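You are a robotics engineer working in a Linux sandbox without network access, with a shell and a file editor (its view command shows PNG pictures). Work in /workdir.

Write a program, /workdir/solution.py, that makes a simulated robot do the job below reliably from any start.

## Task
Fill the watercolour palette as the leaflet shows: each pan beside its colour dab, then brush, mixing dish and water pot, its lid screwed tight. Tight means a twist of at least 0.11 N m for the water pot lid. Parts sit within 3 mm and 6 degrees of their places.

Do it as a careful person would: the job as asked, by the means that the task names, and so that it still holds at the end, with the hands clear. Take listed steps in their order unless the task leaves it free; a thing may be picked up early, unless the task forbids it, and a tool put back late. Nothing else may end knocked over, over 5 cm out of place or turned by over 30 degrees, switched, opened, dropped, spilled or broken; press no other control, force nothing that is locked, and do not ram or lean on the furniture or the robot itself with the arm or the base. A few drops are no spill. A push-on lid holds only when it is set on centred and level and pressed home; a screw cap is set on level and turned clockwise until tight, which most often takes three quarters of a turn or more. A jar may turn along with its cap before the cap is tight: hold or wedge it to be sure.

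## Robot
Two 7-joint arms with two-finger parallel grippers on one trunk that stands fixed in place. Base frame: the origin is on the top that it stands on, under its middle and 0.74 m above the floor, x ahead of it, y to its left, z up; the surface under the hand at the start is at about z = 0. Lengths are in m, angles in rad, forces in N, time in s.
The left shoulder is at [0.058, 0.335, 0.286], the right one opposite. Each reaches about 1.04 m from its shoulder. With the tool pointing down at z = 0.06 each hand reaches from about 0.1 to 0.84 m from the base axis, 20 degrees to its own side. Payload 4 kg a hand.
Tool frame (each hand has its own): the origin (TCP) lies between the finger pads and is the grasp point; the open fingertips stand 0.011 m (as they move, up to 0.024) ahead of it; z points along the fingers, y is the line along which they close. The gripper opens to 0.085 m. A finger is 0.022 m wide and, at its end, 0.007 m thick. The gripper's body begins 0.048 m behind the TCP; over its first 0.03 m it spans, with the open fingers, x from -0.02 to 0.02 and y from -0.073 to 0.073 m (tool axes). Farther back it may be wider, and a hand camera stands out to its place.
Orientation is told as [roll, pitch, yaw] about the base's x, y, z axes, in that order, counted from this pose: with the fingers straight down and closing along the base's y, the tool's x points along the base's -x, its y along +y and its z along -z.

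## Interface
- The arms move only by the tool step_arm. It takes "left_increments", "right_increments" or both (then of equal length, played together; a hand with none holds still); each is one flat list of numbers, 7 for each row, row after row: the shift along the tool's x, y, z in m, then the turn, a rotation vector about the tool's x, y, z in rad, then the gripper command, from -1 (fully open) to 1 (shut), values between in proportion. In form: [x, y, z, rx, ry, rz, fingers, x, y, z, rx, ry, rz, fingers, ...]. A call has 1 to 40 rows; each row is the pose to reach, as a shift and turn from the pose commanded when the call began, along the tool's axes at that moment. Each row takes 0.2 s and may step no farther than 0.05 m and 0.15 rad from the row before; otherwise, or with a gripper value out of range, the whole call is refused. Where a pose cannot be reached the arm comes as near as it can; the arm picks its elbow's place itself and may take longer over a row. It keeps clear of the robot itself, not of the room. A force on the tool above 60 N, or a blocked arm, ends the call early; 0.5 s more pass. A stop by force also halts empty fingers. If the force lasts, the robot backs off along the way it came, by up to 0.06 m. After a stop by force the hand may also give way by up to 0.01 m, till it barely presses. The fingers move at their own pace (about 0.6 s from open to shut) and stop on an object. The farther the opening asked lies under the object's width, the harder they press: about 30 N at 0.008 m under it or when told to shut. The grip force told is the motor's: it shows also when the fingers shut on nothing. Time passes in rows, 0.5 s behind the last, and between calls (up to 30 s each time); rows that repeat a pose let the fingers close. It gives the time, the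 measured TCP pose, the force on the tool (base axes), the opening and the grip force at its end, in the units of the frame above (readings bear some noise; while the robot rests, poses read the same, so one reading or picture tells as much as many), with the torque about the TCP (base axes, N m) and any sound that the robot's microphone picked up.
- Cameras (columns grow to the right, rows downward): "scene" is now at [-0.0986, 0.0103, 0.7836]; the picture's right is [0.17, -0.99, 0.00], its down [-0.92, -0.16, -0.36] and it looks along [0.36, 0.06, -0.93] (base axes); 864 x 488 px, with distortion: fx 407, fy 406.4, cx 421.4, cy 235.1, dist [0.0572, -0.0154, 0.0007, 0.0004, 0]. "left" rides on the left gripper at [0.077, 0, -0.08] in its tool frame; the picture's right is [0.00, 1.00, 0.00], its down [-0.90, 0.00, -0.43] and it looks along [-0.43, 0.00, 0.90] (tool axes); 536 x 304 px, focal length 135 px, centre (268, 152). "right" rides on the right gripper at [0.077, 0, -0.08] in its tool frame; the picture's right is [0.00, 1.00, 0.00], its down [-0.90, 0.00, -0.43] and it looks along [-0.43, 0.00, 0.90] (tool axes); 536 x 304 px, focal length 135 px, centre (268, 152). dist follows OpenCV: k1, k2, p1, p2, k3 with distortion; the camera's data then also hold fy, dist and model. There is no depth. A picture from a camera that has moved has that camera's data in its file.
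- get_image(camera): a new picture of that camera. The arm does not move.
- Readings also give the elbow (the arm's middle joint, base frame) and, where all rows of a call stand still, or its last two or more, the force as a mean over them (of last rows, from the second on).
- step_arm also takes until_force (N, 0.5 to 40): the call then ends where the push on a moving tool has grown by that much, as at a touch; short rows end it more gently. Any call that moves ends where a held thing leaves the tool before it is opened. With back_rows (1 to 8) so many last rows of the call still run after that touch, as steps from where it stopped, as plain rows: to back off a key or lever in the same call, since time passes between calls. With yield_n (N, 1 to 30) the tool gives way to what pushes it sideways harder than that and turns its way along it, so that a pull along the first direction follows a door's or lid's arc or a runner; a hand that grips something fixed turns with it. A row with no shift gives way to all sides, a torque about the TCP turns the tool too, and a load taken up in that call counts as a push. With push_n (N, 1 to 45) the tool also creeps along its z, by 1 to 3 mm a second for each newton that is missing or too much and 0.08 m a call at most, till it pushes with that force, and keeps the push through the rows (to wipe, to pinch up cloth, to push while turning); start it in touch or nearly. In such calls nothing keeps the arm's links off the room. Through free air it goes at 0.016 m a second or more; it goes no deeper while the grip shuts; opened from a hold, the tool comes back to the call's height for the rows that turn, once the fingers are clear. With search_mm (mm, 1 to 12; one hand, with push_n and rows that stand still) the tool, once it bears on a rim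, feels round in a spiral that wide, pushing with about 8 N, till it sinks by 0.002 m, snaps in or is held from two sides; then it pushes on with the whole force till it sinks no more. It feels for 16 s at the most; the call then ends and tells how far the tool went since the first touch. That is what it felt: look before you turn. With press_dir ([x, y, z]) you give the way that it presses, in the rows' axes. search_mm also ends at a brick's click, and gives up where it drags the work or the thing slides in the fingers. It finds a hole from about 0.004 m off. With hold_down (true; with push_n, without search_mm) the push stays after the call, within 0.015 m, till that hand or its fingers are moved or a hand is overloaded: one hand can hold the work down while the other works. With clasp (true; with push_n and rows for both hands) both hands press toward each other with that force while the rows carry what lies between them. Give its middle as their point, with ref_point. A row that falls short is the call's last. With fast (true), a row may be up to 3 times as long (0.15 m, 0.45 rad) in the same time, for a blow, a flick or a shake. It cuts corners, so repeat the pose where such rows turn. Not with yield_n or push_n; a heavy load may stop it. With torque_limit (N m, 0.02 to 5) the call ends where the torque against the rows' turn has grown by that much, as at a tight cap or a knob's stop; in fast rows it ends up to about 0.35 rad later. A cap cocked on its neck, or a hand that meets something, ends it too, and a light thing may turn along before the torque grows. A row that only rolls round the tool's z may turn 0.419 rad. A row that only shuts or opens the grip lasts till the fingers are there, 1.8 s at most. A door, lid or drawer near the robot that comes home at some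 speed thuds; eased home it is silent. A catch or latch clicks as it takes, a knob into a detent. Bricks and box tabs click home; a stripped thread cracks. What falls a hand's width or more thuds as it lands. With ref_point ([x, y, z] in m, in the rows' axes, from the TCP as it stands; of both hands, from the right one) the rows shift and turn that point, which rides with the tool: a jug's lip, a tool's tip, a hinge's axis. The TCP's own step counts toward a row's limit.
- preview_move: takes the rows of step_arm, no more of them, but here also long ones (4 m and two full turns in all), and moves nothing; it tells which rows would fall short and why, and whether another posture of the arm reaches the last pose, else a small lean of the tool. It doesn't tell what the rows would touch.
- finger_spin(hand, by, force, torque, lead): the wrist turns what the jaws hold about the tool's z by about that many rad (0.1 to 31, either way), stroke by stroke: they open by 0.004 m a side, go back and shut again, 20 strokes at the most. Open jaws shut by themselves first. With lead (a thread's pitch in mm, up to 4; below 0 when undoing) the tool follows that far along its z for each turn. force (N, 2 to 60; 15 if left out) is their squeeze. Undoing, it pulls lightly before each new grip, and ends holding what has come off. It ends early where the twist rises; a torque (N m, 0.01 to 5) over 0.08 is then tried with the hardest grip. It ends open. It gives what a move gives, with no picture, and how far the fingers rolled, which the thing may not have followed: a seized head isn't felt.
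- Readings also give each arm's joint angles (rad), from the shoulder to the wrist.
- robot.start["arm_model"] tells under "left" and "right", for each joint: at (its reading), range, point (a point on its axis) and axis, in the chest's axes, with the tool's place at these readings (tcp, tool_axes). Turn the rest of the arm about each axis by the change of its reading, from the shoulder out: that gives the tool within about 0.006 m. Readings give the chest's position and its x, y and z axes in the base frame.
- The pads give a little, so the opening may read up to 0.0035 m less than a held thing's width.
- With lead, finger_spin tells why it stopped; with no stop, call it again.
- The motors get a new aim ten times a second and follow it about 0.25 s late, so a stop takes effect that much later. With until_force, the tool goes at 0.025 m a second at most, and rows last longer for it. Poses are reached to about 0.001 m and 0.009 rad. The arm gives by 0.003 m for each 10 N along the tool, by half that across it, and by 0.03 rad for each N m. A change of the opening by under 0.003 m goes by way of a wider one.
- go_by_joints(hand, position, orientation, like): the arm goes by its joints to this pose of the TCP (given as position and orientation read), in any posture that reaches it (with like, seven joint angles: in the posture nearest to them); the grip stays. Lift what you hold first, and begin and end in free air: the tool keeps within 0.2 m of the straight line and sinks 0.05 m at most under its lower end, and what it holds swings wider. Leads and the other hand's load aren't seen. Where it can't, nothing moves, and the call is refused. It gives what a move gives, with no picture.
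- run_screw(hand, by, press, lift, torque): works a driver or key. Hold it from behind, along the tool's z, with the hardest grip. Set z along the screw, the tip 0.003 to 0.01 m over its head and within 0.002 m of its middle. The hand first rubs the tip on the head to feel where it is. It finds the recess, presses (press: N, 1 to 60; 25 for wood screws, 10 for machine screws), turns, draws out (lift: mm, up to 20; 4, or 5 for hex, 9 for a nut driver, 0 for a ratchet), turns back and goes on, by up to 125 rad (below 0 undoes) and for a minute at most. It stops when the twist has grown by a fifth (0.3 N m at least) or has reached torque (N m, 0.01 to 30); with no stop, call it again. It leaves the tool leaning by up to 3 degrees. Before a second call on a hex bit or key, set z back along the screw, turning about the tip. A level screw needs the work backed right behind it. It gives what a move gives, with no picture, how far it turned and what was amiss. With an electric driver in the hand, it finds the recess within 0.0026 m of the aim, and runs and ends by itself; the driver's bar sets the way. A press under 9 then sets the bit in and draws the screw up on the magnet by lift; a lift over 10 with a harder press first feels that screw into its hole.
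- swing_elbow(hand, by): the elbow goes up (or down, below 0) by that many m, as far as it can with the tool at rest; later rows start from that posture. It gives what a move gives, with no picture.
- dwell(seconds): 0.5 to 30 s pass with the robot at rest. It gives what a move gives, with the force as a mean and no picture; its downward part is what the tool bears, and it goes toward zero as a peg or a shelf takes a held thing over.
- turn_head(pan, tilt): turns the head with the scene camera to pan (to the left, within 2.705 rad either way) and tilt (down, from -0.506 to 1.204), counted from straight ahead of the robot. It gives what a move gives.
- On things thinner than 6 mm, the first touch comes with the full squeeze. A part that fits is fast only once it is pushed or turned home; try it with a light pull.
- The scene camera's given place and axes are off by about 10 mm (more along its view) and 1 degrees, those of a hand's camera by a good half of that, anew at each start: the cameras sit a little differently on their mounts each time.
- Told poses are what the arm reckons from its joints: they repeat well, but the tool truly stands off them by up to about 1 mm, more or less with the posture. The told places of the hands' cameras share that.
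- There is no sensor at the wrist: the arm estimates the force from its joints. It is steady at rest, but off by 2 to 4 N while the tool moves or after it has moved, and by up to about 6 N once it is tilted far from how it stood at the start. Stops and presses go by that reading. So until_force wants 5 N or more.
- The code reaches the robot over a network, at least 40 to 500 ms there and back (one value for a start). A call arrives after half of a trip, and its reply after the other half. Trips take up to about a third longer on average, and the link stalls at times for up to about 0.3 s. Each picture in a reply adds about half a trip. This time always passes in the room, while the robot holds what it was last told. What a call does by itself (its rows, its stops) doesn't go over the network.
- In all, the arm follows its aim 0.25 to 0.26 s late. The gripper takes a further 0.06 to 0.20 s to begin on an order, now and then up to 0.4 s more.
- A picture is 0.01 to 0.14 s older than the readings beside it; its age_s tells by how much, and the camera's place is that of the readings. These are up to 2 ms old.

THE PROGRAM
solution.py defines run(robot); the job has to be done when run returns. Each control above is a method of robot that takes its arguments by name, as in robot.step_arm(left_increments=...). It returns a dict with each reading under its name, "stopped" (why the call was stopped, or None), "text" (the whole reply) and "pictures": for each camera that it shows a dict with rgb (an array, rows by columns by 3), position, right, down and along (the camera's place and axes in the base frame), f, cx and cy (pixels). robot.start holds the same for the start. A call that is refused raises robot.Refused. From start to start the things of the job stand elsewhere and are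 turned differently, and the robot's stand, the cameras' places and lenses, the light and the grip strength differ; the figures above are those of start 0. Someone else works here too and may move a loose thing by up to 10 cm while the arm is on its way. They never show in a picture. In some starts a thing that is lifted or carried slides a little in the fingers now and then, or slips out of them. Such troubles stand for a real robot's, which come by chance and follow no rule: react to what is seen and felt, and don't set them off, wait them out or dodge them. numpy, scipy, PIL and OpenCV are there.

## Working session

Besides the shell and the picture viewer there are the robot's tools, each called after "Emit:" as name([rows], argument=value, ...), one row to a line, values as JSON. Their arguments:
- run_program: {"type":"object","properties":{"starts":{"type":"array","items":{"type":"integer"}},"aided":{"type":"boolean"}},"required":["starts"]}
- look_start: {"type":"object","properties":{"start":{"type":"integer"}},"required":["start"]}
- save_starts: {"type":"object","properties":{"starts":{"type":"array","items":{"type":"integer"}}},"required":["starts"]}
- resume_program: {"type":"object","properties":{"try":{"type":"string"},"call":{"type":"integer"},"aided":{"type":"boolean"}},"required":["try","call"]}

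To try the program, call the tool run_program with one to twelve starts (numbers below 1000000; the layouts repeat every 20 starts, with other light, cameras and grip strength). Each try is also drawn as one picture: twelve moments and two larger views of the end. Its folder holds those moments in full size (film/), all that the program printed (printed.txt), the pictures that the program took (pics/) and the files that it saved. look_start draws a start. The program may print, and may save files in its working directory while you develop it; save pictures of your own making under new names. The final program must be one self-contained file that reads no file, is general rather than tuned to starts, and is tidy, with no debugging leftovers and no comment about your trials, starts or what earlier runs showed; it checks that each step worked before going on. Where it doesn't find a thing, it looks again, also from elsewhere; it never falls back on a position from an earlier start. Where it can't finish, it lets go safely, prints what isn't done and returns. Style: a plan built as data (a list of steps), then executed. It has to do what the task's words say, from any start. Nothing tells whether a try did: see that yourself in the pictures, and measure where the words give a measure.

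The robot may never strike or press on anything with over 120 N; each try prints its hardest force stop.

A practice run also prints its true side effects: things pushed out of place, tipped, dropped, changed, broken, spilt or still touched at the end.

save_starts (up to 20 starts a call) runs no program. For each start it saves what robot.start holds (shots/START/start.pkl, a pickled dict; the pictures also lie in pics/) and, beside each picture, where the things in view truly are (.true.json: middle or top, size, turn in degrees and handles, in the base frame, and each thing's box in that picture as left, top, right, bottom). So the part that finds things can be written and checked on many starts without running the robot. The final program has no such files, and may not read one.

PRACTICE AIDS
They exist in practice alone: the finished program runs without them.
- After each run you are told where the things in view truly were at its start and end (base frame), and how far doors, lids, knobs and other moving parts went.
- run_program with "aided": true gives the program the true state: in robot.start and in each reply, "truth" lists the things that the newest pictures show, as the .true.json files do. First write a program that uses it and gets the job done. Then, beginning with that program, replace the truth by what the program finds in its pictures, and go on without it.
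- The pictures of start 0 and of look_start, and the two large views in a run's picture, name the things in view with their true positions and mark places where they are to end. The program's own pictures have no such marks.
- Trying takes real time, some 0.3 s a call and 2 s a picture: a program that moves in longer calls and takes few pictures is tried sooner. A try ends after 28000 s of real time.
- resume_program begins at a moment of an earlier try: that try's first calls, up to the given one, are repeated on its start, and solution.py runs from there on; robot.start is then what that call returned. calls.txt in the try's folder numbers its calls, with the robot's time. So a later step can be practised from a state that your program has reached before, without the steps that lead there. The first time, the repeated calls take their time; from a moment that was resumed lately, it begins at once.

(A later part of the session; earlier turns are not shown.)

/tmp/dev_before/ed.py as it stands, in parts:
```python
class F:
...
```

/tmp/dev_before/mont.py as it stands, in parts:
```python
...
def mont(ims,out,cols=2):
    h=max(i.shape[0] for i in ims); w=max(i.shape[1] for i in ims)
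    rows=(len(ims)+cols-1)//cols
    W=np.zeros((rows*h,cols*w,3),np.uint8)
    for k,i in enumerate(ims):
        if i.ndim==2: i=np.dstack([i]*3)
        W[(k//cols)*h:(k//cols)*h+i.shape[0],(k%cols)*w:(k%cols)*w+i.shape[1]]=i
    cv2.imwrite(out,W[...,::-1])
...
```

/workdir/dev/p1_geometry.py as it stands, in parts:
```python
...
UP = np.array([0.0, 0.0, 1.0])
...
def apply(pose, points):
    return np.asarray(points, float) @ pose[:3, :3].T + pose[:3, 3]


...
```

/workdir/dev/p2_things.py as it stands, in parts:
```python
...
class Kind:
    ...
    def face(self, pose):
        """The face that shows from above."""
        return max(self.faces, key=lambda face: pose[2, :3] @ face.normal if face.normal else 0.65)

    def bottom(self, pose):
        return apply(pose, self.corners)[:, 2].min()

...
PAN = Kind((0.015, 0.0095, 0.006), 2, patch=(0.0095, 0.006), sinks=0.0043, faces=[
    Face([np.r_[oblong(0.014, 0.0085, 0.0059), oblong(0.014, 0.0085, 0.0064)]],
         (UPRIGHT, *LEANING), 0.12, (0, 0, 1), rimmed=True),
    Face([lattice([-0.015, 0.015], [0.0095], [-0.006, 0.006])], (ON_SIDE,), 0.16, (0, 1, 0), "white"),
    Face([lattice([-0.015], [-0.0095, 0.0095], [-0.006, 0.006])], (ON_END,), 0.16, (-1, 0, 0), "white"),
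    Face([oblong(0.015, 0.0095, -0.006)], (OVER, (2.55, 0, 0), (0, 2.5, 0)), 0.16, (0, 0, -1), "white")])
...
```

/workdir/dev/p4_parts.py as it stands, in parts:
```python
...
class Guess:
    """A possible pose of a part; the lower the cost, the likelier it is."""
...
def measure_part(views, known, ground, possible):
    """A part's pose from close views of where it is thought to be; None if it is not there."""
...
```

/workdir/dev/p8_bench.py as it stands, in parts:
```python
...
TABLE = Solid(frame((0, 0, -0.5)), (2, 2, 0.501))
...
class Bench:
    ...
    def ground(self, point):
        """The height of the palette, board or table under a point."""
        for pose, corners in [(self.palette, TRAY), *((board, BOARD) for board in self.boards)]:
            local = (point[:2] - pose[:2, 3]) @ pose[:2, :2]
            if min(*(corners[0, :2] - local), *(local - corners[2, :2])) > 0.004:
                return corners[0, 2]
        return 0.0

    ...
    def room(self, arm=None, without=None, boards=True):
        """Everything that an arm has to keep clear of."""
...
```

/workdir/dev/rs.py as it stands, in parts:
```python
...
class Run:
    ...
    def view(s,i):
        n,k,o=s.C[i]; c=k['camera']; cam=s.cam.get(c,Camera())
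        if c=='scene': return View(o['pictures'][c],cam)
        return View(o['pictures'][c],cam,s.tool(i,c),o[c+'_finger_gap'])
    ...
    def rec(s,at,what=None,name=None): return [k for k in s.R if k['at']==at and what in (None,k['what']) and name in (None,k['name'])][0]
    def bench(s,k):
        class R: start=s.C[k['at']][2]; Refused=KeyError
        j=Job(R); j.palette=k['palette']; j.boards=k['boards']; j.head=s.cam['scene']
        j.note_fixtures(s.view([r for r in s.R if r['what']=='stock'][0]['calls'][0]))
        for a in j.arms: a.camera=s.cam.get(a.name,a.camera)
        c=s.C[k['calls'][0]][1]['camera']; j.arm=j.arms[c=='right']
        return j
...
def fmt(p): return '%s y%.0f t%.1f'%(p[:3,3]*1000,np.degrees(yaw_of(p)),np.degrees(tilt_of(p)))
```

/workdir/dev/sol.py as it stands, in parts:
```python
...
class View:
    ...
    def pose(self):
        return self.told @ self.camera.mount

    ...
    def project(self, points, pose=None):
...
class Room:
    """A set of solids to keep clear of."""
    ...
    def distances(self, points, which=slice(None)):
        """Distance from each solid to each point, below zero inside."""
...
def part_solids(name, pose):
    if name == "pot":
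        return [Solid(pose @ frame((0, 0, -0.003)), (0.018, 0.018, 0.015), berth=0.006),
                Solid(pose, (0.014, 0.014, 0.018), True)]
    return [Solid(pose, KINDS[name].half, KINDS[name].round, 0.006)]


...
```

```bash
cd /workdir/dev; cat > /tmp/e.py <<'E'
from ed import F
with F('p8_bench.py') as f:
    f.r("self.boards, self.fixtures, self.hindrances = [], [], []","self.boards, self.fixtures, self.hindrances, self.bumps = [], [], [], []")
    f.r('''        space = self.room(self.arm, name, boards=False).distances(spots + UP * 0.01)[1:].min(0)
''','''        rooms = self.room(self.arm, name, boards=False), Room([TABLE, *self.bumps])
        space = np.concatenate([room.distances(spots + UP * 0.01)[1:] for room in rooms]).min(0)
''')
    f.r("unpropped = (abs(guess.pose[2, :3]).max() < 0.98 and levels","unpropped = (lean_of(guess.pose) > 0.2 and levels")
with F('p1_geometry.py') as f:
    f.r('''def apart(''','''def lean_of(pose):
    """How far the steepest axis is from plumb."""
    return np.arccos(min(1, abs(pose[2, :3]).max()))


def apart(''')
with F('p4_parts.py') as f:
    f.r("np.arccos(min(1, abs(guess.pose[2, :3]).max())) * kind.half.max()","lean_of(guess.pose) * kind.half.max()")
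with F('p9_job.py') as f:
    f.r('''        del self.loose[name]
        self.fallen.pop''','''        lay = self.loose.pop(name).pose
        if name == "brush" or lean_of(lay) > 0.15:  # the brush's rests, or whatever propped it up, stay behind
            self.bumps += part_solids(name, lay)
        self.fallen.pop''')
E
./py /tmp/e.py; ./build.sh dbg
cat > t_x.py <<'E'
from rs import *
ims=[]
for s,at,n in (('021_start31',279,'orange'),('019_start26',722,'red'),('019_start26',420,'red')):
    r=Run(s); k=r.rec(at,'measure',n); vs=[r.view(c) for c in k['calls']]; j=r.bench(k)
    g=measure_part(vs,Guess(n,k['pose'],0),j.ground,j.possible); print(fmt(k['pose']),fmt(g.pose),np.degrees(lean_of(g.pose)),PAN.bottom(g.pose),j.ground(g.pose[:3,3]),fmt(j.palette))
    for v in vs:
        m=v.project(g.pose[None,:3,3])[0]; R=40
        im=cv2.resize(cv2.getRectSubPix(v.rgb.astype(np.uint8),(2*R+1,2*R+1),tuple(map(float,m))),(243,243),interpolation=cv2.INTER_CUBIC)
        cv2.polylines(im,[cv2.convexHull(((v.project(apply(g.pose,PAN.face(g.pose).outlines[0]))-m+R)*3+1).astype(np.int32))],True,(0,255,0)); ims.append(im)
mont(ims,'/tmp/a.png',6)
E
./py t_x.py
```

```text
2179 ../solution.py
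[262.6 224.8  33.3] y-91 t88.7 [259.1 226.1  37.4] y88 t99.8 12.042908984211552 0.020537019716853257 0.0 [259.8 137.3   0. ] y-0 t0.0
[303.  275.   33.5] y90 t92.1 [296.3 237.8  37. ] y91 t96.9 6.909162797920567 0.02131814794083177 0.018 [310.  186.4   0. ] y0 t0.0
[276.  276.2  32. ] y-87 t91.4 [320.7 305.6  18.6] y-179 t135.2 44.78859755513986 0.007638086155034316 0.006 [309.7 186.5   0. ] y0 t0.0
```

View /tmp/a.png

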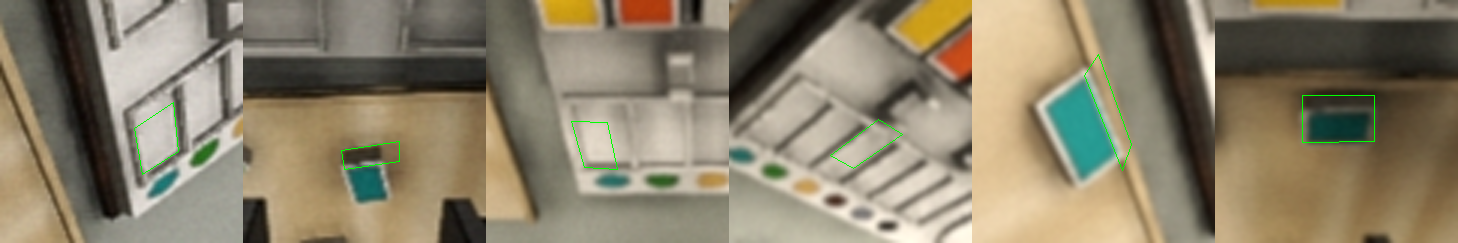

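Emit:
run_program(starts=[112,114,115,116,117,118,119,120,121,132,152,133], aided=true)

```text
start 112: the program ran to its end; ended at 805 s after 416 calls; force stops 0; side effects: none; picture: runs/023_start112/film.png
truly, at the start (base frame, m): paint pan middle [0.348, 0.192, 0.012], turned 82.0 degrees; paint pan middle [0.08, 0.178, 0.006], turned 74.0 degrees; paint pan middle [0.162, -0.259, 0.01], turned 48.0 degrees; paint pan middle [0.298, 0.219, 0.012], turned 95.0 degrees; paint pan middle [0.199, 0.332, 0.012], turned 78.0 degrees; paint pan middle [0.228, -0.426, 0.012], turned -166.0 degrees; paint pan middle [0.264, 0.177, 0.012], turned 126.0 degrees; paint pan middle [0.372, 0.133, 0.012], turned 70.0 degrees; paint pan middle [0.099, 0.248, 0.006], turned -79.0 degrees; paint pan middle [0.222, -0.369, 0.012], turned 120.0 degrees; paint pan middle [0.303, 0.269, 0.012], turned 65.0 degrees; paint pan middle [0.463, 0.222, 0.006], turned -106.0 degrees; pocket brush middle [0.369, -0.357, 0.018], turned -94.0 degrees; square water pot middle [0.296, -0.267, 0.024], turned -94.0 degrees; mixing dish middle [0.285, -0.413, 0.014], turned -94.0 degrees; water pot lid middle [0.291, -0.339, 0.012], turned -94.0 degrees
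truly, at the end (base frame, m): paint pan middle [0.292, 0.045, 0.024], turned 90.0 degrees; paint pan middle [0.291, 0.021, 0.024], turned 90.0 degrees; paint pan middle [0.291, -0.002, 0.024], turned 89.0 degrees; paint pan middle [0.291, -0.026, 0.024], turned 90.0 degrees; paint pan middle [0.291, -0.049, 0.024], turned 90.0 degrees; paint pan middle [0.291, -0.072, 0.024], turned -90.0 degrees; paint pan middle [0.229, 0.045, 0.024], turned 90.0 degrees; paint pan middle [0.229, 0.021, 0.024], turned 90.0 degrees; paint pan middle [0.229, -0.002, 0.024], turned -90.0 degrees; paint pan middle [0.229, -0.025, 0.024], turned 89.0 degrees; paint pan middle [0.229, -0.048, 0.024], turned 90.0 degrees; paint pan middle [0.229, -0.071, 0.024], turned -90.0 degrees; pocket brush middle [0.26, -0.022, 0.03], turned -90.0 degrees; square water pot middle [0.292, -0.127, 0.036], turned -90.0 degrees; mixing dish middle [0.228, -0.127, 0.026], turned -25.0 degrees; water pot lid middle [0.292, -0.127, 0.053], turned 86.0 degrees
                                                                                                                                                                                                                                                                                                                                                                                                                                                                                                                                                                                                                                                                                                                                                                                                                                                                                                                                                                                                                                                                                                                                                                                                                                                                                                                                                                                                              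                                                                                                                                                                                                                                                                                                                                                                                                                                                                                                                                                                                                                                                                                                                                                                                                                                                                                                                                                                                                                                                                                                                                               
calls 416 sim 804.9 real 1195 cpu 124

start 114: the program ran to its end; ended at 1104 s after 575 calls; force stops 0; side effects: none; picture: runs/023_start114/film.png
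truly, at the start (base frame, m): paint pan middle [0.507, 0.322, 0.006], turned -105.0 degrees; paint pan middle [0.245, 0.238, 0.012], turned -167.0 degrees; paint pan middle [0.196, -0.123, 0.006], turned -3.0 degrees; paint pan middle [0.356, 0.328, 0.012], turned -167.0 degrees; paint pan middle [0.268, 0.43, 0.012], turned 108.0 degrees; paint pan middle [0.349, -0.406, 0.006], turned 156.0 degrees; paint pan middle [0.356, 0.255, 0.012], turned 64.0 degrees; paint pan middle [0.433, 0.222, 0.012], turned -119.0 degrees; paint pan middle [0.195, 0.287, 0.01], turned 170.0 degrees; paint pan middle [0.17, -0.281, 0.006], turned -68.0 degrees; paint pan middle [0.345, 0.383, 0.012], turned -1.0 degrees; paint pan middle [0.385, 0.386, 0.012], turned -68.0 degrees; pocket brush middle [0.462, -0.219, 0.018], turned -86.0 degrees; square water pot middle [0.41, -0.118, 0.024], turned -52.0 degrees; mixing dish middle [0.387, -0.287, 0.014], turned -86.0 degrees; water pot lid middle [0.409, -0.198, 0.012], turned -114.0 degrees
truly, at the end (base frame, m): paint pan middle [0.341, 0.144, 0.024], turned -90.0 degrees; paint pan middle [0.341, 0.121, 0.024], turned 89.0 degrees; paint pan middle [0.341, 0.098, 0.024], turned -90.0 degrees; paint pan middle [0.341, 0.075, 0.024], turned 90.0 degrees; paint pan middle [0.341, 0.052, 0.024], turned 90.0 degrees; paint pan middle [0.341, 0.028, 0.024], turned -90.0 degrees; paint pan middle [0.279, 0.144, 0.024], turned -90.0 degrees; paint pan middle [0.279, 0.121, 0.024], turned -90.0 degrees; paint pan middle [0.279, 0.098, 0.024], turned 90.0 degrees; paint pan middle [0.279, 0.075, 0.024], turned -90.0 degrees; paint pan middle [0.278, 0.052, 0.024], turned -90.0 degrees; paint pan middle [0.279, 0.029, 0.024],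 turned -90.0 degrees; pocket brush middle [0.31, 0.077, 0.03], turned -90.0 degrees; square water pot middle [0.342, -0.027, 0.036], turned 1.0 degrees; mixing dish middle [0.278, -0.027, 0.026], turned -83.0 degrees; water pot lid middle [0.342, -0.027, 0.053], turned 75.0 degrees
                                                                                                                                                                                                                                                                                                                                                                                                                                                                                                                                                                                                                                                                                                                                                                                                                                                                                                                                                                                                                                                                                                                                                                                                                                                                                                                                                                                                                                                                                                                                                                                                                                                                                                                                                                                                                                                                                                                                                                                                                                                                                                                                                                                                    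                                                                                                                                                                                                                                                                                                                                                        
calls 575 sim 1103.9 real 1654 cpu 164

start 115: the program ran to its end; ended at 871 s after 438 calls; force stops 0; side effects: none; picture: runs/023_start115/film.png
truly, at the start (base frame, m): paint pan middle [0.463, 0.416, 0.01], turned -138.0 degrees; paint pan middle [0.195, 0.364, 0.009], turned 144.0 degrees; paint pan middle [0.208, -0.031, 0.006], turned -125.0 degrees; paint pan middle [0.359, 0.442, 0.012], turned 169.0 degrees; paint pan middle [0.23, 0.512, 0.012], turned 88.0 degrees; paint pan middle [0.1, -0.168, 0.006], turned 102.0 degrees; paint pan middle [0.326, 0.385, 0.012], turned 90.0 degrees; paint pan middle [0.466, 0.326, 0.01], turned -47.0 degrees; paint pan middle [0.214, 0.425, 0.012], turned 55.0 degrees; paint pan middle [0.1, -0.007, 0.006], turned -92.0 degrees; paint pan middle [0.328, 0.525, 0.012], turned -49.0 degrees; paint pan middle [0.445, 0.525, 0.012], turned 118.0 degrees; pocket brush middle [0.457, -0.132, 0.018], turned -91.0 degrees; square water pot middle [0.393, -0.06, 0.024], turned -73.0 degrees; mixing dish middle [0.412, -0.313, 0.008], turned 116.0 degrees; water pot lid middle [0.357, -0.148, 0.012], turned -53.0 degrees
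truly, at the end (base frame, m): paint pan middle [0.341, 0.245, 0.024], turned 90.0 degrees; paint pan middle [0.341, 0.221, 0.024], turned 90.0 degrees; paint pan middle [0.341, 0.198, 0.024], turned -90.0 degrees; paint pan middle [0.341, 0.175, 0.024], turned 90.0 degrees; paint pan middle [0.341, 0.151, 0.024], turned 90.0 degrees; paint pan middle [0.341, 0.129, 0.024], turned 89.0 degrees; paint pan middle [0.279, 0.245, 0.024], turned -90.0 degrees; paint pan middle [0.279, 0.221, 0.024], turned -90.0 degrees; paint pan middle [0.279, 0.199, 0.024], turned -90.0 degrees; paint pan middle [0.279, 0.175, 0.024], turned -90.0 degrees; paint pan middle [0.278, 0.151, 0.024], turned -90.0 degrees; paint pan middle [0.278, 0.128, 0.024], turned -91.0 degrees; pocket brush middle [0.31, 0.177, 0.03], turned -90.0 degrees; square water pot middle [0.341, 0.073, 0.036], turned -90.0 degrees; mixing dish middle [0.278, 0.073, 0.026], turned 172.0 degrees; water pot lid middle [0.341, 0.073, 0.053], turned 154.0 degrees
                                                                                                                                                                                                                                                                                                                                                                                                                                                                                                                                                                                                                                                                                                                                                                                                                                                                                                                                                                                                                                                                                                                                                                                                                                                                                                                                                                                                                     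                                                                                                                                                                                                                                                                                                                                                                                                                                                                                                                                                                                                                                                                                                                                                                                                                                                                                                                                                                                                                                                                                                                                        
calls 438 sim 871.3 real 1307 cpu 128

start 116: the program ran to its end; ended at 854 s after 453 calls; force stops 0; side effects: none; picture: runs/023_start116/film.png
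truly, at the start (base frame, m): paint pan middle [0.46, 0.229, 0.01], turned -32.0 degrees; paint pan middle [0.205, 0.183, 0.011], turned 135.0 degrees; paint pan middle [0.165, -0.259, 0.006], turned -53.0 degrees; paint pan middle [0.349, 0.271, 0.012], turned 173.0 degrees; paint pan middle [0.266, 0.377, 0.012], turned 135.0 degrees; paint pan middle [0.283, -0.461, 0.006], turned 19.0 degrees; paint pan middle [0.36, 0.189, 0.012], turned -171.0 degrees; paint pan middle [0.429, 0.106, 0.006], turned -6.0 degrees; paint pan middle [0.202, 0.23, 0.01], turned 158.0 degrees; paint pan middle [0.235, -0.286, 0.012], turned -42.0 degrees; paint pan middle [0.321, 0.364, 0.012], turned 25.0 degrees; paint pan middle [0.415, 0.303, 0.012], turned -25.0 degrees; pocket brush middle [0.413, -0.285, 0.018], turned -90.0 degrees; square water pot middle [0.306, -0.201, 0.024], turned -65.0 degrees; mixing dish middle [0.322, -0.344, 0.014], turned 44.0 degrees; water pot lid middle [0.35, -0.259, 0.012], turned 164.0 degrees
truly, at the end (base frame, m): paint pan middle [0.343, 0.094, 0.024], turned -91.0 degrees; paint pan middle [0.342, 0.072, 0.024], turned 89.0 degrees; paint pan middle [0.342, 0.048, 0.024], turned 89.0 degrees; paint pan middle [0.341, 0.025, 0.024], turned 89.0 degrees; paint pan middle [0.341, 0.001, 0.024], turned 89.0 degrees; paint pan middle [0.341, -0.021, 0.024], turned 89.0 degrees; paint pan middle [0.281, 0.095, 0.024], turned -91.0 degrees; paint pan middle [0.28, 0.072, 0.024], turned -91.0 degrees; paint pan middle [0.28, 0.049, 0.024], turned 89.0 degrees; paint pan middle [0.279, 0.026, 0.024], turned 89.0 degrees; paint pan middle [0.279, 0.003, 0.024], turned -91.0 degrees; paint pan middle [0.278, -0.02, 0.024], turned -91.0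 degrees; pocket brush middle [0.31, 0.028, 0.03], turned -91.0 degrees; square water pot middle [0.341, -0.077, 0.036], turned -91.0 degrees; mixing dish middle [0.277, -0.076, 0.026], turned 93.0 degrees; water pot lid middle [0.341, -0.077, 0.053], turned 19.0 degrees
                                                                                                                                                                                                                                                                                                                                                                                                                                                                                                                                                                                                                                                                                                                                                                                                                                                                                                                                                                                                                                                                                                                                                                                                                                                                                                                                                                                                                                                                                                                                                                                                                                                                                                                                                                                                                                                                                                                                                                                                                                                                                                                                                                                                                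                                                                                                                                                                                                                                                                                                                                             
calls 453 sim 854.1 real 1329 cpu 149

start 117: the program ran to its end; ended at 811 s after 422 calls; force stops 0; side effects: none; picture: runs/023_start117/film.png
truly, at the start (base frame, m): paint pan middle [0.489, 0.253, 0.006], turned 2.0 degrees; paint pan middle [0.246, 0.2, 0.012], turned -116.0 degrees; paint pan middle [0.149, -0.186, 0.006], turned 104.0 degrees; paint pan middle [0.327, 0.225, 0.012], turned -85.0 degrees; paint pan middle [0.253, 0.302, 0.012], turned -84.0 degrees; paint pan middle [0.321, 0.166, 0.012], turned -103.0 degrees; paint pan middle [0.539, 0.225, 0.006], turned 167.0 degrees; paint pan middle [0.28, 0.237, 0.012], turned -88.0 degrees; paint pan middle [0.196, -0.269, 0.006], turned -121.0 degrees; paint pan middle [0.383, 0.306, 0.012], turned 100.0 degrees; paint pan middle [0.565, 0.29, 0.006], turned -159.0 degrees; pocket brush middle [0.448, -0.333, 0.018], turned -83.0 degrees; square water pot middle [0.358, -0.259, 0.024], turned -83.0 degrees; mixing dish middle [0.395, -0.414, 0.014], turned 46.0 degrees; water pot lid middle [0.356, -0.328, 0.012], turned -173.0 degrees; paint parts board middle [0.365, -0.334, 0.01], turned -83.0 degrees
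truly, at the end (base frame, m): paint pan middle [0.341, 0.045, 0.024], turned 90.0 degrees; paint pan middle [0.341, 0.022, 0.024], turned 90.0 degrees; paint pan middle [0.341, -0.002, 0.024], turned 90.0 degrees; paint pan middle [0.341, -0.025, 0.024], turned -90.0 degrees; paint pan middle [0.341, -0.049, 0.024], turned -90.0 degrees; paint pan middle [0.341, -0.072, 0.024], turned -90.0 degrees; paint pan middle [0.279, 0.045, 0.024], turned -90.0 degrees; paint pan middle [0.279, 0.021, 0.024], turned -90.0 degrees; paint pan middle [0.278, -0.002, 0.024], turned -90.0 degrees; paint pan middle [0.279, -0.025, 0.024], turned -90.0 degrees; paint pan middle [0.279, -0.048, 0.024], turned -90.0 degrees; paint pan middle [0.278, -0.072, 0.024], turned 90.0 degrees; pocket brush middle [0.309, -0.023, 0.03], turned -90.0 degrees; square water pot middle [0.341, -0.127, 0.036], turned -90.0 degrees; mixing dish middle [0.278, -0.127, 0.026], turned 104.0 degrees; water pot lid middle [0.341, -0.127, 0.053], turned 50.0 degrees
                                                                                                                                                                                                                                                                                                                                                                                                                                                                                                                                                                                                                                                                                                                                                                                                                                                                                                                                                                                                                                                                                                                                                                                                                                                                                                                                                                                                        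                                                                                                                                                                                                                                                                                                                                                                                                                                                                                                                                                                                                                                                                                                                                                                                                                                                                                                                                                                                                                                                                                                                                                     
calls 422 sim 811.1 real 1209 cpu 124

start 118: the program ran to its end; ended at 907 s after 420 calls; force stops 0; side effects: none; picture: runs/023_start118/film.png
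truly, at the start (base frame, m): paint pan middle [0.408, 0.225, 0.012], turned -93.0 degrees; paint pan middle [0.116, 0.09, 0.006], turned -150.0 degrees; paint pan middle [0.191, -0.097, 0.006], turned 105.0 degrees; paint pan middle [0.299, 0.242, 0.012], turned -176.0 degrees; paint pan middle [0.128, 0.23, 0.006], turned 102.0 degrees; paint pan middle [0.233, -0.423, 0.012], turned 101.0 degrees; paint pan middle [0.316, 0.167, 0.012], turned -121.0 degrees; paint pan middle [0.373, 0.147, 0.012], turned -86.0 degrees; paint pan middle [0.239, 0.187, 0.012], turned 161.0 degrees; paint pan middle [0.146, -0.206, 0.006], turned -156.0 degrees; paint pan middle [0.33, 0.297, 0.012], turned -95.0 degrees; paint pan middle [0.363, 0.258, 0.012], turned 106.0 degrees; pocket brush middle [0.43, -0.371, 0.018], turned -95.0 degrees; square water pot middle [0.288, -0.265, 0.024], turned 43.0 degrees; mixing dish middle [0.346, -0.426, 0.014], turned -95.0 degrees; water pot lid middle [0.28, -0.32, 0.012], turned 103.0 degrees
truly, at the end (base frame, m): paint pan middle [0.341, 0.045, 0.024], turned -90.0 degrees; paint pan middle [0.341, 0.022, 0.024], turned 90.0 degrees; paint pan middle [0.341, -0.002, 0.024], turned 90.0 degrees; paint pan middle [0.341, -0.025, 0.024], turned -90.0 degrees; paint pan middle [0.341, -0.049, 0.024], turned 90.0 degrees; paint pan middle [0.341, -0.071, 0.024], turned -90.0 degrees; paint pan middle [0.279, 0.045, 0.024], turned -90.0 degrees; paint pan middle [0.279, 0.022, 0.024], turned -90.0 degrees; paint pan middle [0.279, -0.002, 0.024], turned 90.0 degrees; paint pan middle [0.279, -0.025, 0.024], turned -90.0 degrees; paint pan middle [0.279, -0.048, 0.024], turned -90.0 degrees; paint pan middle [0.279, -0.071,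 0.024], turned 90.0 degrees; pocket brush middle [0.31, -0.021, 0.03], turned -90.0 degrees; square water pot middle [0.342, -0.127, 0.036], turned 91.0 degrees; mixing dish middle [0.279, -0.126, 0.026], turned -39.0 degrees; water pot lid middle [0.342, -0.127, 0.053], turned -36.0 degrees
                                                                                                                                                                                                                                                                                                                                                                                                                                                                                                                                                                                                                                                                                                                                                                                                                                                                                                                                                                                                                                                                                                                                                                                                                                                                                                                                                                                                                                                                                                                                                                                                                                                                                                                                                                                                                                                                                                                                                                                                                                                                                                                                                                                          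                                                                                                                                                                                                                                                                                                                                                                    
calls 420 sim 906.7 real 1336 cpu 99

start 119: the program ran to its end; ended at 997 s after 469 calls; force stops 0; side effects: none; picture: runs/023_start119/film.png
truly, at the start (base frame, m): paint pan middle [0.373, 0.314, 0.012], turned 22.0 degrees; paint pan middle [0.226, 0.282, 0.012], turned -61.0 degrees; paint pan middle [0.288, -0.181, 0.012], turned 27.0 degrees; paint pan middle [0.33, 0.325, 0.012], turned -81.0 degrees; paint pan middle [0.179, 0.367, 0.006], turned -70.0 degrees; paint pan middle [0.205, -0.359, 0.006], turned -148.0 degrees; paint pan middle [0.335, 0.221, 0.012], turned 65.0 degrees; paint pan middle [0.453, 0.231, 0.012], turned -23.0 degrees; paint pan middle [0.252, 0.325, 0.012], turned -81.0 degrees; paint pan middle [0.239, -0.219, 0.012], turned 165.0 degrees; paint pan middle [0.33, 0.397, 0.012], turned -95.0 degrees; paint pan middle [0.455, 0.379, 0.011], turned -126.0 degrees; pocket brush middle [0.413, -0.235, 0.018], turned -90.0 degrees; square water pot middle [0.339, -0.131, 0.024], turned -10.0 degrees; mixing dish middle [0.333, -0.297, 0.014], turned -90.0 degrees; water pot lid middle [0.357, -0.237, 0.012], turned -169.0 degrees
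truly, at the end (base frame, m): paint pan middle [0.341, 0.145, 0.024], turned 90.0 degrees; paint pan middle [0.341, 0.121, 0.024], turned -90.0 degrees; paint pan middle [0.341, 0.099, 0.024], turned 90.0 degrees; paint pan middle [0.341, 0.075, 0.024], turned 90.0 degrees; paint pan middle [0.341, 0.052, 0.024], turned -90.0 degrees; paint pan middle [0.341, 0.028, 0.024], turned -90.0 degrees; paint pan middle [0.279, 0.145, 0.024], turned -90.0 degrees; paint pan middle [0.279, 0.121, 0.024], turned 91.0 degrees; paint pan middle [0.279, 0.098, 0.024], turned -90.0 degrees; paint pan middle [0.278, 0.075, 0.024], turned 90.0 degrees; paint pan middle [0.279, 0.052, 0.024], turned -90.0 degrees; paint pan middle [0.278, 0.029, 0.024], turned 90.0 degrees; pocket brush middle [0.31, 0.077, 0.03], turned -90.0 degrees; square water pot middle [0.339, -0.131, 0.024], turned -10.0 degrees; mixing dish middle [0.333, -0.297, 0.014], turned -90.0 degrees; water pot lid middle [0.357, -0.237, 0.012], turned -169.0 degrees
                                                                                                                                                                                                                                                                                                                                                                                                                                                                                                                                                                                                                                                                                                                                                                                                                                                                                                                                                                                                                                                                                                                                                                                                                                                                                                                                                                                                                  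                                                                                                                                                                                                                                                                                                                                                                                                                                                                                                                                                                                                                                                                                                                                                                                                                                                                                                                                                                                                                                                                                                                                           
calls 469 sim 996.9 real 1512 cpu 250

start 120: the program ran to its end; ended at 910 s after 431 calls; force stops 0; side effects: none; picture: runs/023_start120/film.png
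truly, at the start (base frame, m): paint pan middle [0.43, 0.335, 0.012], turned -93.0 degrees; paint pan middle [0.147, 0.206, 0.006], turned -37.0 degrees; paint pan middle [0.173, -0.171, 0.006], turned -28.0 degrees; paint pan middle [0.363, 0.323, 0.012], turned -126.0 degrees; paint pan middle [0.217, -0.302, 0.012], turned 134.0 degrees; paint pan middle [0.304, 0.289, 0.012], turned 5.0 degrees; paint pan middle [0.418, 0.233, 0.012], turned -33.0 degrees; paint pan middle [0.178, 0.344, 0.006], turned 3.0 degrees; paint pan middle [0.234, -0.252, 0.012], turned -139.0 degrees; paint pan middle [0.344, 0.38, 0.012], turned 81.0 degrees; paint pan middle [0.401, 0.426, 0.012], turned -72.0 degrees; pocket brush middle [0.413, -0.235, 0.018], turned -90.0 degrees; square water pot middle [0.333, -0.15, 0.024], turned -90.0 degrees; mixing dish middle [0.366, -0.301, 0.014], turned -82.0 degrees; water pot lid middle [0.333, -0.222, 0.012], turned -90.0 degrees; palette leaflet middle [0.611, 0.113, 0.133], turned -93.0 degrees
truly, at the end (base frame, m): paint pan middle [0.341, 0.144, 0.024], turned -90.0 degrees; paint pan middle [0.341, 0.12, 0.024], turned -90.0 degrees; paint pan middle [0.342, 0.097, 0.024], turned -90.0 degrees; paint pan middle [0.341, 0.075, 0.024], turned 90.0 degrees; paint pan middle [0.341, 0.051, 0.024], turned 90.0 degrees; paint pan middle [0.341, 0.028, 0.024], turned 89.0 degrees; paint pan middle [0.28, 0.144, 0.024], turned -90.0 degrees; paint pan middle [0.279, 0.121, 0.024], turned -90.0 degrees; paint pan middle [0.279, 0.097, 0.024], turned -90.0 degrees; paint pan middle [0.279, 0.075, 0.024], turned -90.0 degrees; paint pan middle [0.279, 0.051, 0.024], turned 90.0 degrees; paint pan middle [0.279, 0.028, 0.024],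 turned -90.0 degrees; pocket brush middle [0.311, 0.077, 0.03], turned -90.0 degrees; square water pot middle [0.342, -0.028, 0.036], turned -89.0 degrees; mixing dish middle [0.279, -0.028, 0.026], turned -70.0 degrees; water pot lid middle [0.342, -0.028, 0.053], turned 98.0 degrees
                                                                                                                                                                                                                                                                                                                                                                                                                                                                                                                                                                                                                                                                                                                                                                                                                                                                                                                                                                                                                                                                                                                                                                                                                                                                                                                                                                                                                                                                                                                                                                                                                                                                                                                                                                                                                                                                                                                                                                                                                                                                                                                                                                                                 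                                                                                                                                                                                                                                                                                                                                                            
calls 431 sim 910.3 real 1355 cpu 120

start 121: the program ran to its end; ended at 874 s after 493 calls; force stops 0; side effects: none; picture: runs/023_start121/film.png
truly, at the start (base frame, m): paint pan middle [0.431, 0.247, 0.012], turned 90.0 degrees; paint pan middle [0.2, 0.155, 0.01], turned 95.0 degrees; paint pan middle [0.168, -0.25, 0.006], turned -178.0 degrees; paint pan middle [0.352, 0.197, 0.012], turned -109.0 degrees; paint pan middle [0.065, 0.232, 0.006], turned 21.0 degrees; paint pan middle [0.376, -0.504, 0.006], turned 64.0 degrees; paint pan middle [0.289, 0.175, 0.012], turned -68.0 degrees; paint pan middle [0.433, 0.174, 0.012], turned -23.0 degrees; paint pan middle [0.192, 0.214, 0.006], turned -85.0 degrees; paint pan middle [0.228, -0.34, 0.012], turned -165.0 degrees; paint pan middle [0.296, 0.297, 0.012], turned -119.0 degrees; paint pan middle [0.376, 0.303, 0.012], turned 159.0 degrees; pocket brush middle [0.427, -0.324, 0.018], turned -92.0 degrees; square water pot middle [0.326, -0.252, 0.024], turned 10.0 degrees; mixing dish middle [0.345, -0.383, 0.014], turned -92.0 degrees; water pot lid middle [0.382, -0.308, 0.012], turned 26.0 degrees
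truly, at the end (base frame, m): paint pan middle [0.341, 0.044, 0.024], turned 90.0 degrees; paint pan middle [0.341, 0.022, 0.024], turned 90.0 degrees; paint pan middle [0.341, -0.001, 0.024], turned -90.0 degrees; paint pan middle [0.341, -0.024, 0.024], turned 90.0 degrees; paint pan middle [0.341, -0.048, 0.024], turned 90.0 degrees; paint pan middle [0.341, -0.072, 0.024], turned 90.0 degrees; paint pan middle [0.279, 0.045, 0.024], turned -90.0 degrees; paint pan middle [0.279, 0.022, 0.024], turned 90.0 degrees; paint pan middle [0.279, -0.001, 0.024], turned -90.0 degrees; paint pan middle [0.279, -0.025, 0.024], turned 90.0 degrees; paint pan middle [0.278, -0.049, 0.024], turned -90.0 degrees; paint pan middle [0.279, -0.072, 0.024], turned 90.0 degrees; pocket brush middle [0.31, -0.02, 0.03], turned -90.0 degrees; square water pot middle [0.342, -0.127, 0.036], turned 2.0 degrees; mixing dish middle [0.279, -0.127, 0.026], turned -45.0 degrees; water pot lid middle [0.342, -0.127, 0.053], turned -124.0 degrees
                                                                                                                                                                                                                                                                                                                                                                                                                                                                                                                                                                                                                                                                                                                                                                                                                                                                                                                                                                                                                                                                                                                                                                                                                                                                                                                                                                                                              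                                                                                                                                                                                                                                                                                                                                                                                                                                                                                                                                                                                                                                                                                                                                                                                                                                                                                                                                                                                                                                                                                                                                               
calls 493 sim 873.6 real 1307 cpu 115

start 132: the program ran to its end; ended at 880 s after 444 calls; force stops 0; side effects: none; picture: runs/023_start132/film.png
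truly, at the start (base frame, m): paint pan middle [0.348, 0.192, 0.012], turned 82.0 degrees; paint pan middle [0.08, 0.178, 0.006], turned 74.0 degrees; paint pan middle [0.162, -0.259, 0.01], turned 48.0 degrees; paint pan middle [0.298, 0.219, 0.012], turned 95.0 degrees; paint pan middle [0.199, 0.332, 0.012], turned 78.0 degrees; paint pan middle [0.228, -0.426, 0.012], turned -166.0 degrees; paint pan middle [0.264, 0.177, 0.012], turned 126.0 degrees; paint pan middle [0.372, 0.133, 0.012], turned 70.0 degrees; paint pan middle [0.099, 0.248, 0.006], turned -79.0 degrees; paint pan middle [0.222, -0.369, 0.012], turned 120.0 degrees; paint pan middle [0.303, 0.269, 0.012], turned 65.0 degrees; paint pan middle [0.463, 0.222, 0.006], turned -106.0 degrees; pocket brush middle [0.369, -0.357, 0.018], turned -94.0 degrees; square water pot middle [0.296, -0.267, 0.024], turned -94.0 degrees; mixing dish middle [0.285, -0.413, 0.014], turned -94.0 degrees; water pot lid middle [0.291, -0.339, 0.012], turned -94.0 degrees
truly, at the end (base frame, m): paint pan middle [0.291, 0.045, 0.024], turned 90.0 degrees; paint pan middle [0.291, 0.022, 0.024], turned -90.0 degrees; paint pan middle [0.292, -0.002, 0.024], turned 90.0 degrees; paint pan middle [0.291, -0.025, 0.024], turned 90.0 degrees; paint pan middle [0.291, -0.049, 0.024], turned 90.0 degrees; paint pan middle [0.291, -0.072, 0.024], turned -90.0 degrees; paint pan middle [0.23, 0.045, 0.024], turned 90.0 degrees; paint pan middle [0.229, 0.021, 0.024], turned 90.0 degrees; paint pan middle [0.229, -0.002, 0.024], turned -90.0 degrees; paint pan middle [0.229, -0.025, 0.024], turned 90.0 degrees; paint pan middle [0.229, -0.048, 0.024], turned 90.0 degrees; paint pan middle [0.229, -0.071, 0.024], turned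 -90.0 degrees; pocket brush middle [0.261, -0.023, 0.03], turned -90.0 degrees; square water pot middle [0.292, -0.127, 0.036], turned -88.0 degrees; mixing dish middle [0.229, -0.127, 0.026], turned -32.0 degrees; water pot lid middle [0.292, -0.127, 0.053], turned -97.0 degrees
                                                                                                                                                                                                                                                                                                                                                                                                                                                                                                                                                                                                                                                                                                                                                                                                                                                                                                                                                                                                                                                                                                                                                                                                                                                                                                                                                                                                                                                                                                                                                                                                                                                                                                                                                                                                                                                                                                                                                                                                                                                                                                                                                                                                      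                                                                                                                                                                                                                                                                                                                                                       
calls 444 sim 879.7 real 1361 cpu 130

start 152: the program ran to its end; ended at 910 s after 430 calls; force stops 0; side effects: none; picture: runs/023_start152/film.png
truly, at the start (base frame, m): paint pan middle [0.348, 0.192, 0.012], turned 82.0 degrees; paint pan middle [0.08, 0.178, 0.006], turned 74.0 degrees; paint pan middle [0.162, -0.259, 0.01], turned 48.0 degrees; paint pan middle [0.298, 0.219, 0.012], turned 95.0 degrees; paint pan middle [0.199, 0.332, 0.012], turned 78.0 degrees; paint pan middle [0.228, -0.426, 0.012], turned -166.0 degrees; paint pan middle [0.264, 0.177, 0.012], turned 126.0 degrees; paint pan middle [0.372, 0.133, 0.012], turned 70.0 degrees; paint pan middle [0.099, 0.248, 0.006], turned -79.0 degrees; paint pan middle [0.222, -0.369, 0.012], turned 120.0 degrees; paint pan middle [0.303, 0.269, 0.012], turned 65.0 degrees; paint pan middle [0.463, 0.222, 0.006], turned -106.0 degrees; pocket brush middle [0.369, -0.357, 0.018], turned -94.0 degrees; square water pot middle [0.296, -0.267, 0.024], turned -94.0 degrees; mixing dish middle [0.285, -0.413, 0.014], turned -94.0 degrees; water pot lid middle [0.291, -0.339, 0.012], turned -94.0 degrees
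truly, at the end (base frame, m): paint pan middle [0.291, 0.045, 0.024], turned 91.0 degrees; paint pan middle [0.291, 0.021, 0.024], turned 90.0 degrees; paint pan middle [0.291, -0.002, 0.024], turned 90.0 degrees; paint pan middle [0.291, -0.025, 0.024], turned 90.0 degrees; paint pan middle [0.291, -0.048, 0.024], turned 90.0 degrees; paint pan middle [0.291, -0.072, 0.024], turned -90.0 degrees; paint pan middle [0.229, 0.045, 0.024], turned 90.0 degrees; paint pan middle [0.229, 0.022, 0.024], turned 90.0 degrees; paint pan middle [0.229, -0.002, 0.024], turned -90.0 degrees; paint pan middle [0.229, -0.025, 0.024], turned 90.0 degrees; paint pan middle [0.229, -0.048, 0.024], turned 90.0 degrees; paint pan middle [0.229, -0.072, 0.024], turned -90.0 degrees; pocket brush middle [0.26, -0.022, 0.03], turned -90.0 degrees; square water pot middle [0.292, -0.127, 0.036], turned -90.0 degrees; mixing dish middle [0.228, -0.128, 0.026], turned -22.0 degrees; water pot lid middle [0.292, -0.127, 0.053], turned -144.0 degrees
                                                                                                                                                                                                                                                                                                                                                                                                                                                                                                                                                                                                                                                                                                                                                                                                                                                                                                                                                                                                                                                                                                                                                                                                                                                                                                                                                                                                            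                                                                                                                                                                                                                                                                                                                                                                                                                                                                                                                                                                                                                                                                                                                                                                                                                                                                                                                                                                                                                                                                                                                                                 
calls 430 sim 909.4 real 1338 cpu 123

start 133: the program ran to its end; ended at 956 s after 489 calls; force stops 0; side effects: none; picture: runs/023_start133/film.png
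truly, at the start (base frame, m): paint pan middle [0.332, 0.2, 0.012], turned -138.0 degrees; paint pan middle [0.154, 0.116, 0.011], turned 85.0 degrees; paint pan middle [0.178, -0.268, 0.012], turned 148.0 degrees; paint pan middle [0.28, 0.225, 0.012], turned -81.0 degrees; paint pan middle [0.172, 0.266, 0.012], turned -126.0 degrees; paint pan middle [0.261, -0.494, 0.006], turned -131.0 degrees; paint pan middle [0.28, 0.153, 0.012], turned -99.0 degrees; paint pan middle [0.411, 0.141, 0.01], turned 64.0 degrees; paint pan middle [0.146, 0.212, 0.006], turned -15.0 degrees; paint pan middle [0.233, -0.319, 0.012], turned -119.0 degrees; paint pan middle [0.307, 0.271, 0.012], turned 20.0 degrees; paint pan middle [0.529, 0.255, 0.006], turned 131.0 degrees; pocket brush middle [0.363, -0.335, 0.018], turned -90.0 degrees; square water pot middle [0.283, -0.25, 0.024], turned -90.0 degrees; mixing dish middle [0.258, -0.412, 0.014], turned 126.0 degrees; water pot lid middle [0.283, -0.322, 0.012], turned -90.0 degrees
truly, at the end (base frame, m): paint pan middle [0.292, 0.044, 0.024], turned -90.0 degrees; paint pan middle [0.292, 0.021, 0.024], turned 91.0 degrees; paint pan middle [0.292, -0.002, 0.024], turned -90.0 degrees; paint pan middle [0.292, -0.025, 0.024], turned -90.0 degrees; paint pan middle [0.292, -0.048, 0.024], turned -90.0 degrees; paint pan middle [0.292, -0.072, 0.024], turned -90.0 degrees; paint pan middle [0.23, 0.045, 0.024], turned -90.0 degrees; paint pan middle [0.23, 0.021, 0.024], turned -90.0 degrees; paint pan middle [0.23, -0.002, 0.024], turned 90.0 degrees; paint pan middle [0.23, -0.025, 0.024], turned -90.0 degrees; paint pan middle [0.23, -0.048, 0.024], turned -90.0 degrees; paint pan middle [0.23, -0.071, 0.024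], turned 90.0 degrees; pocket brush middle [0.261, -0.022, 0.03], turned -90.0 degrees; square water pot middle [0.293, -0.127, 0.036], turned -89.0 degrees; mixing dish middle [0.229, -0.128, 0.026], turned 175.0 degrees; water pot lid middle [0.293, -0.127, 0.053], turned 54.0 degrees
                                                                                                                                                                                                                                                                                                                                                                                                                                                                                                                                                                                                                                                                                                                                                                                                                                                                                                                                                                                                                                                                                                                                                                                                                                                                                                                                                                                                                                                                                                                                                                                                                                                                                                                                                                                                                                                                                                                                                                                                                                                                                                                                                                                               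                                                                                                                                                                                                                                                                                                                                                              
calls 489 sim 956.2 real 2633 cpu 149
```

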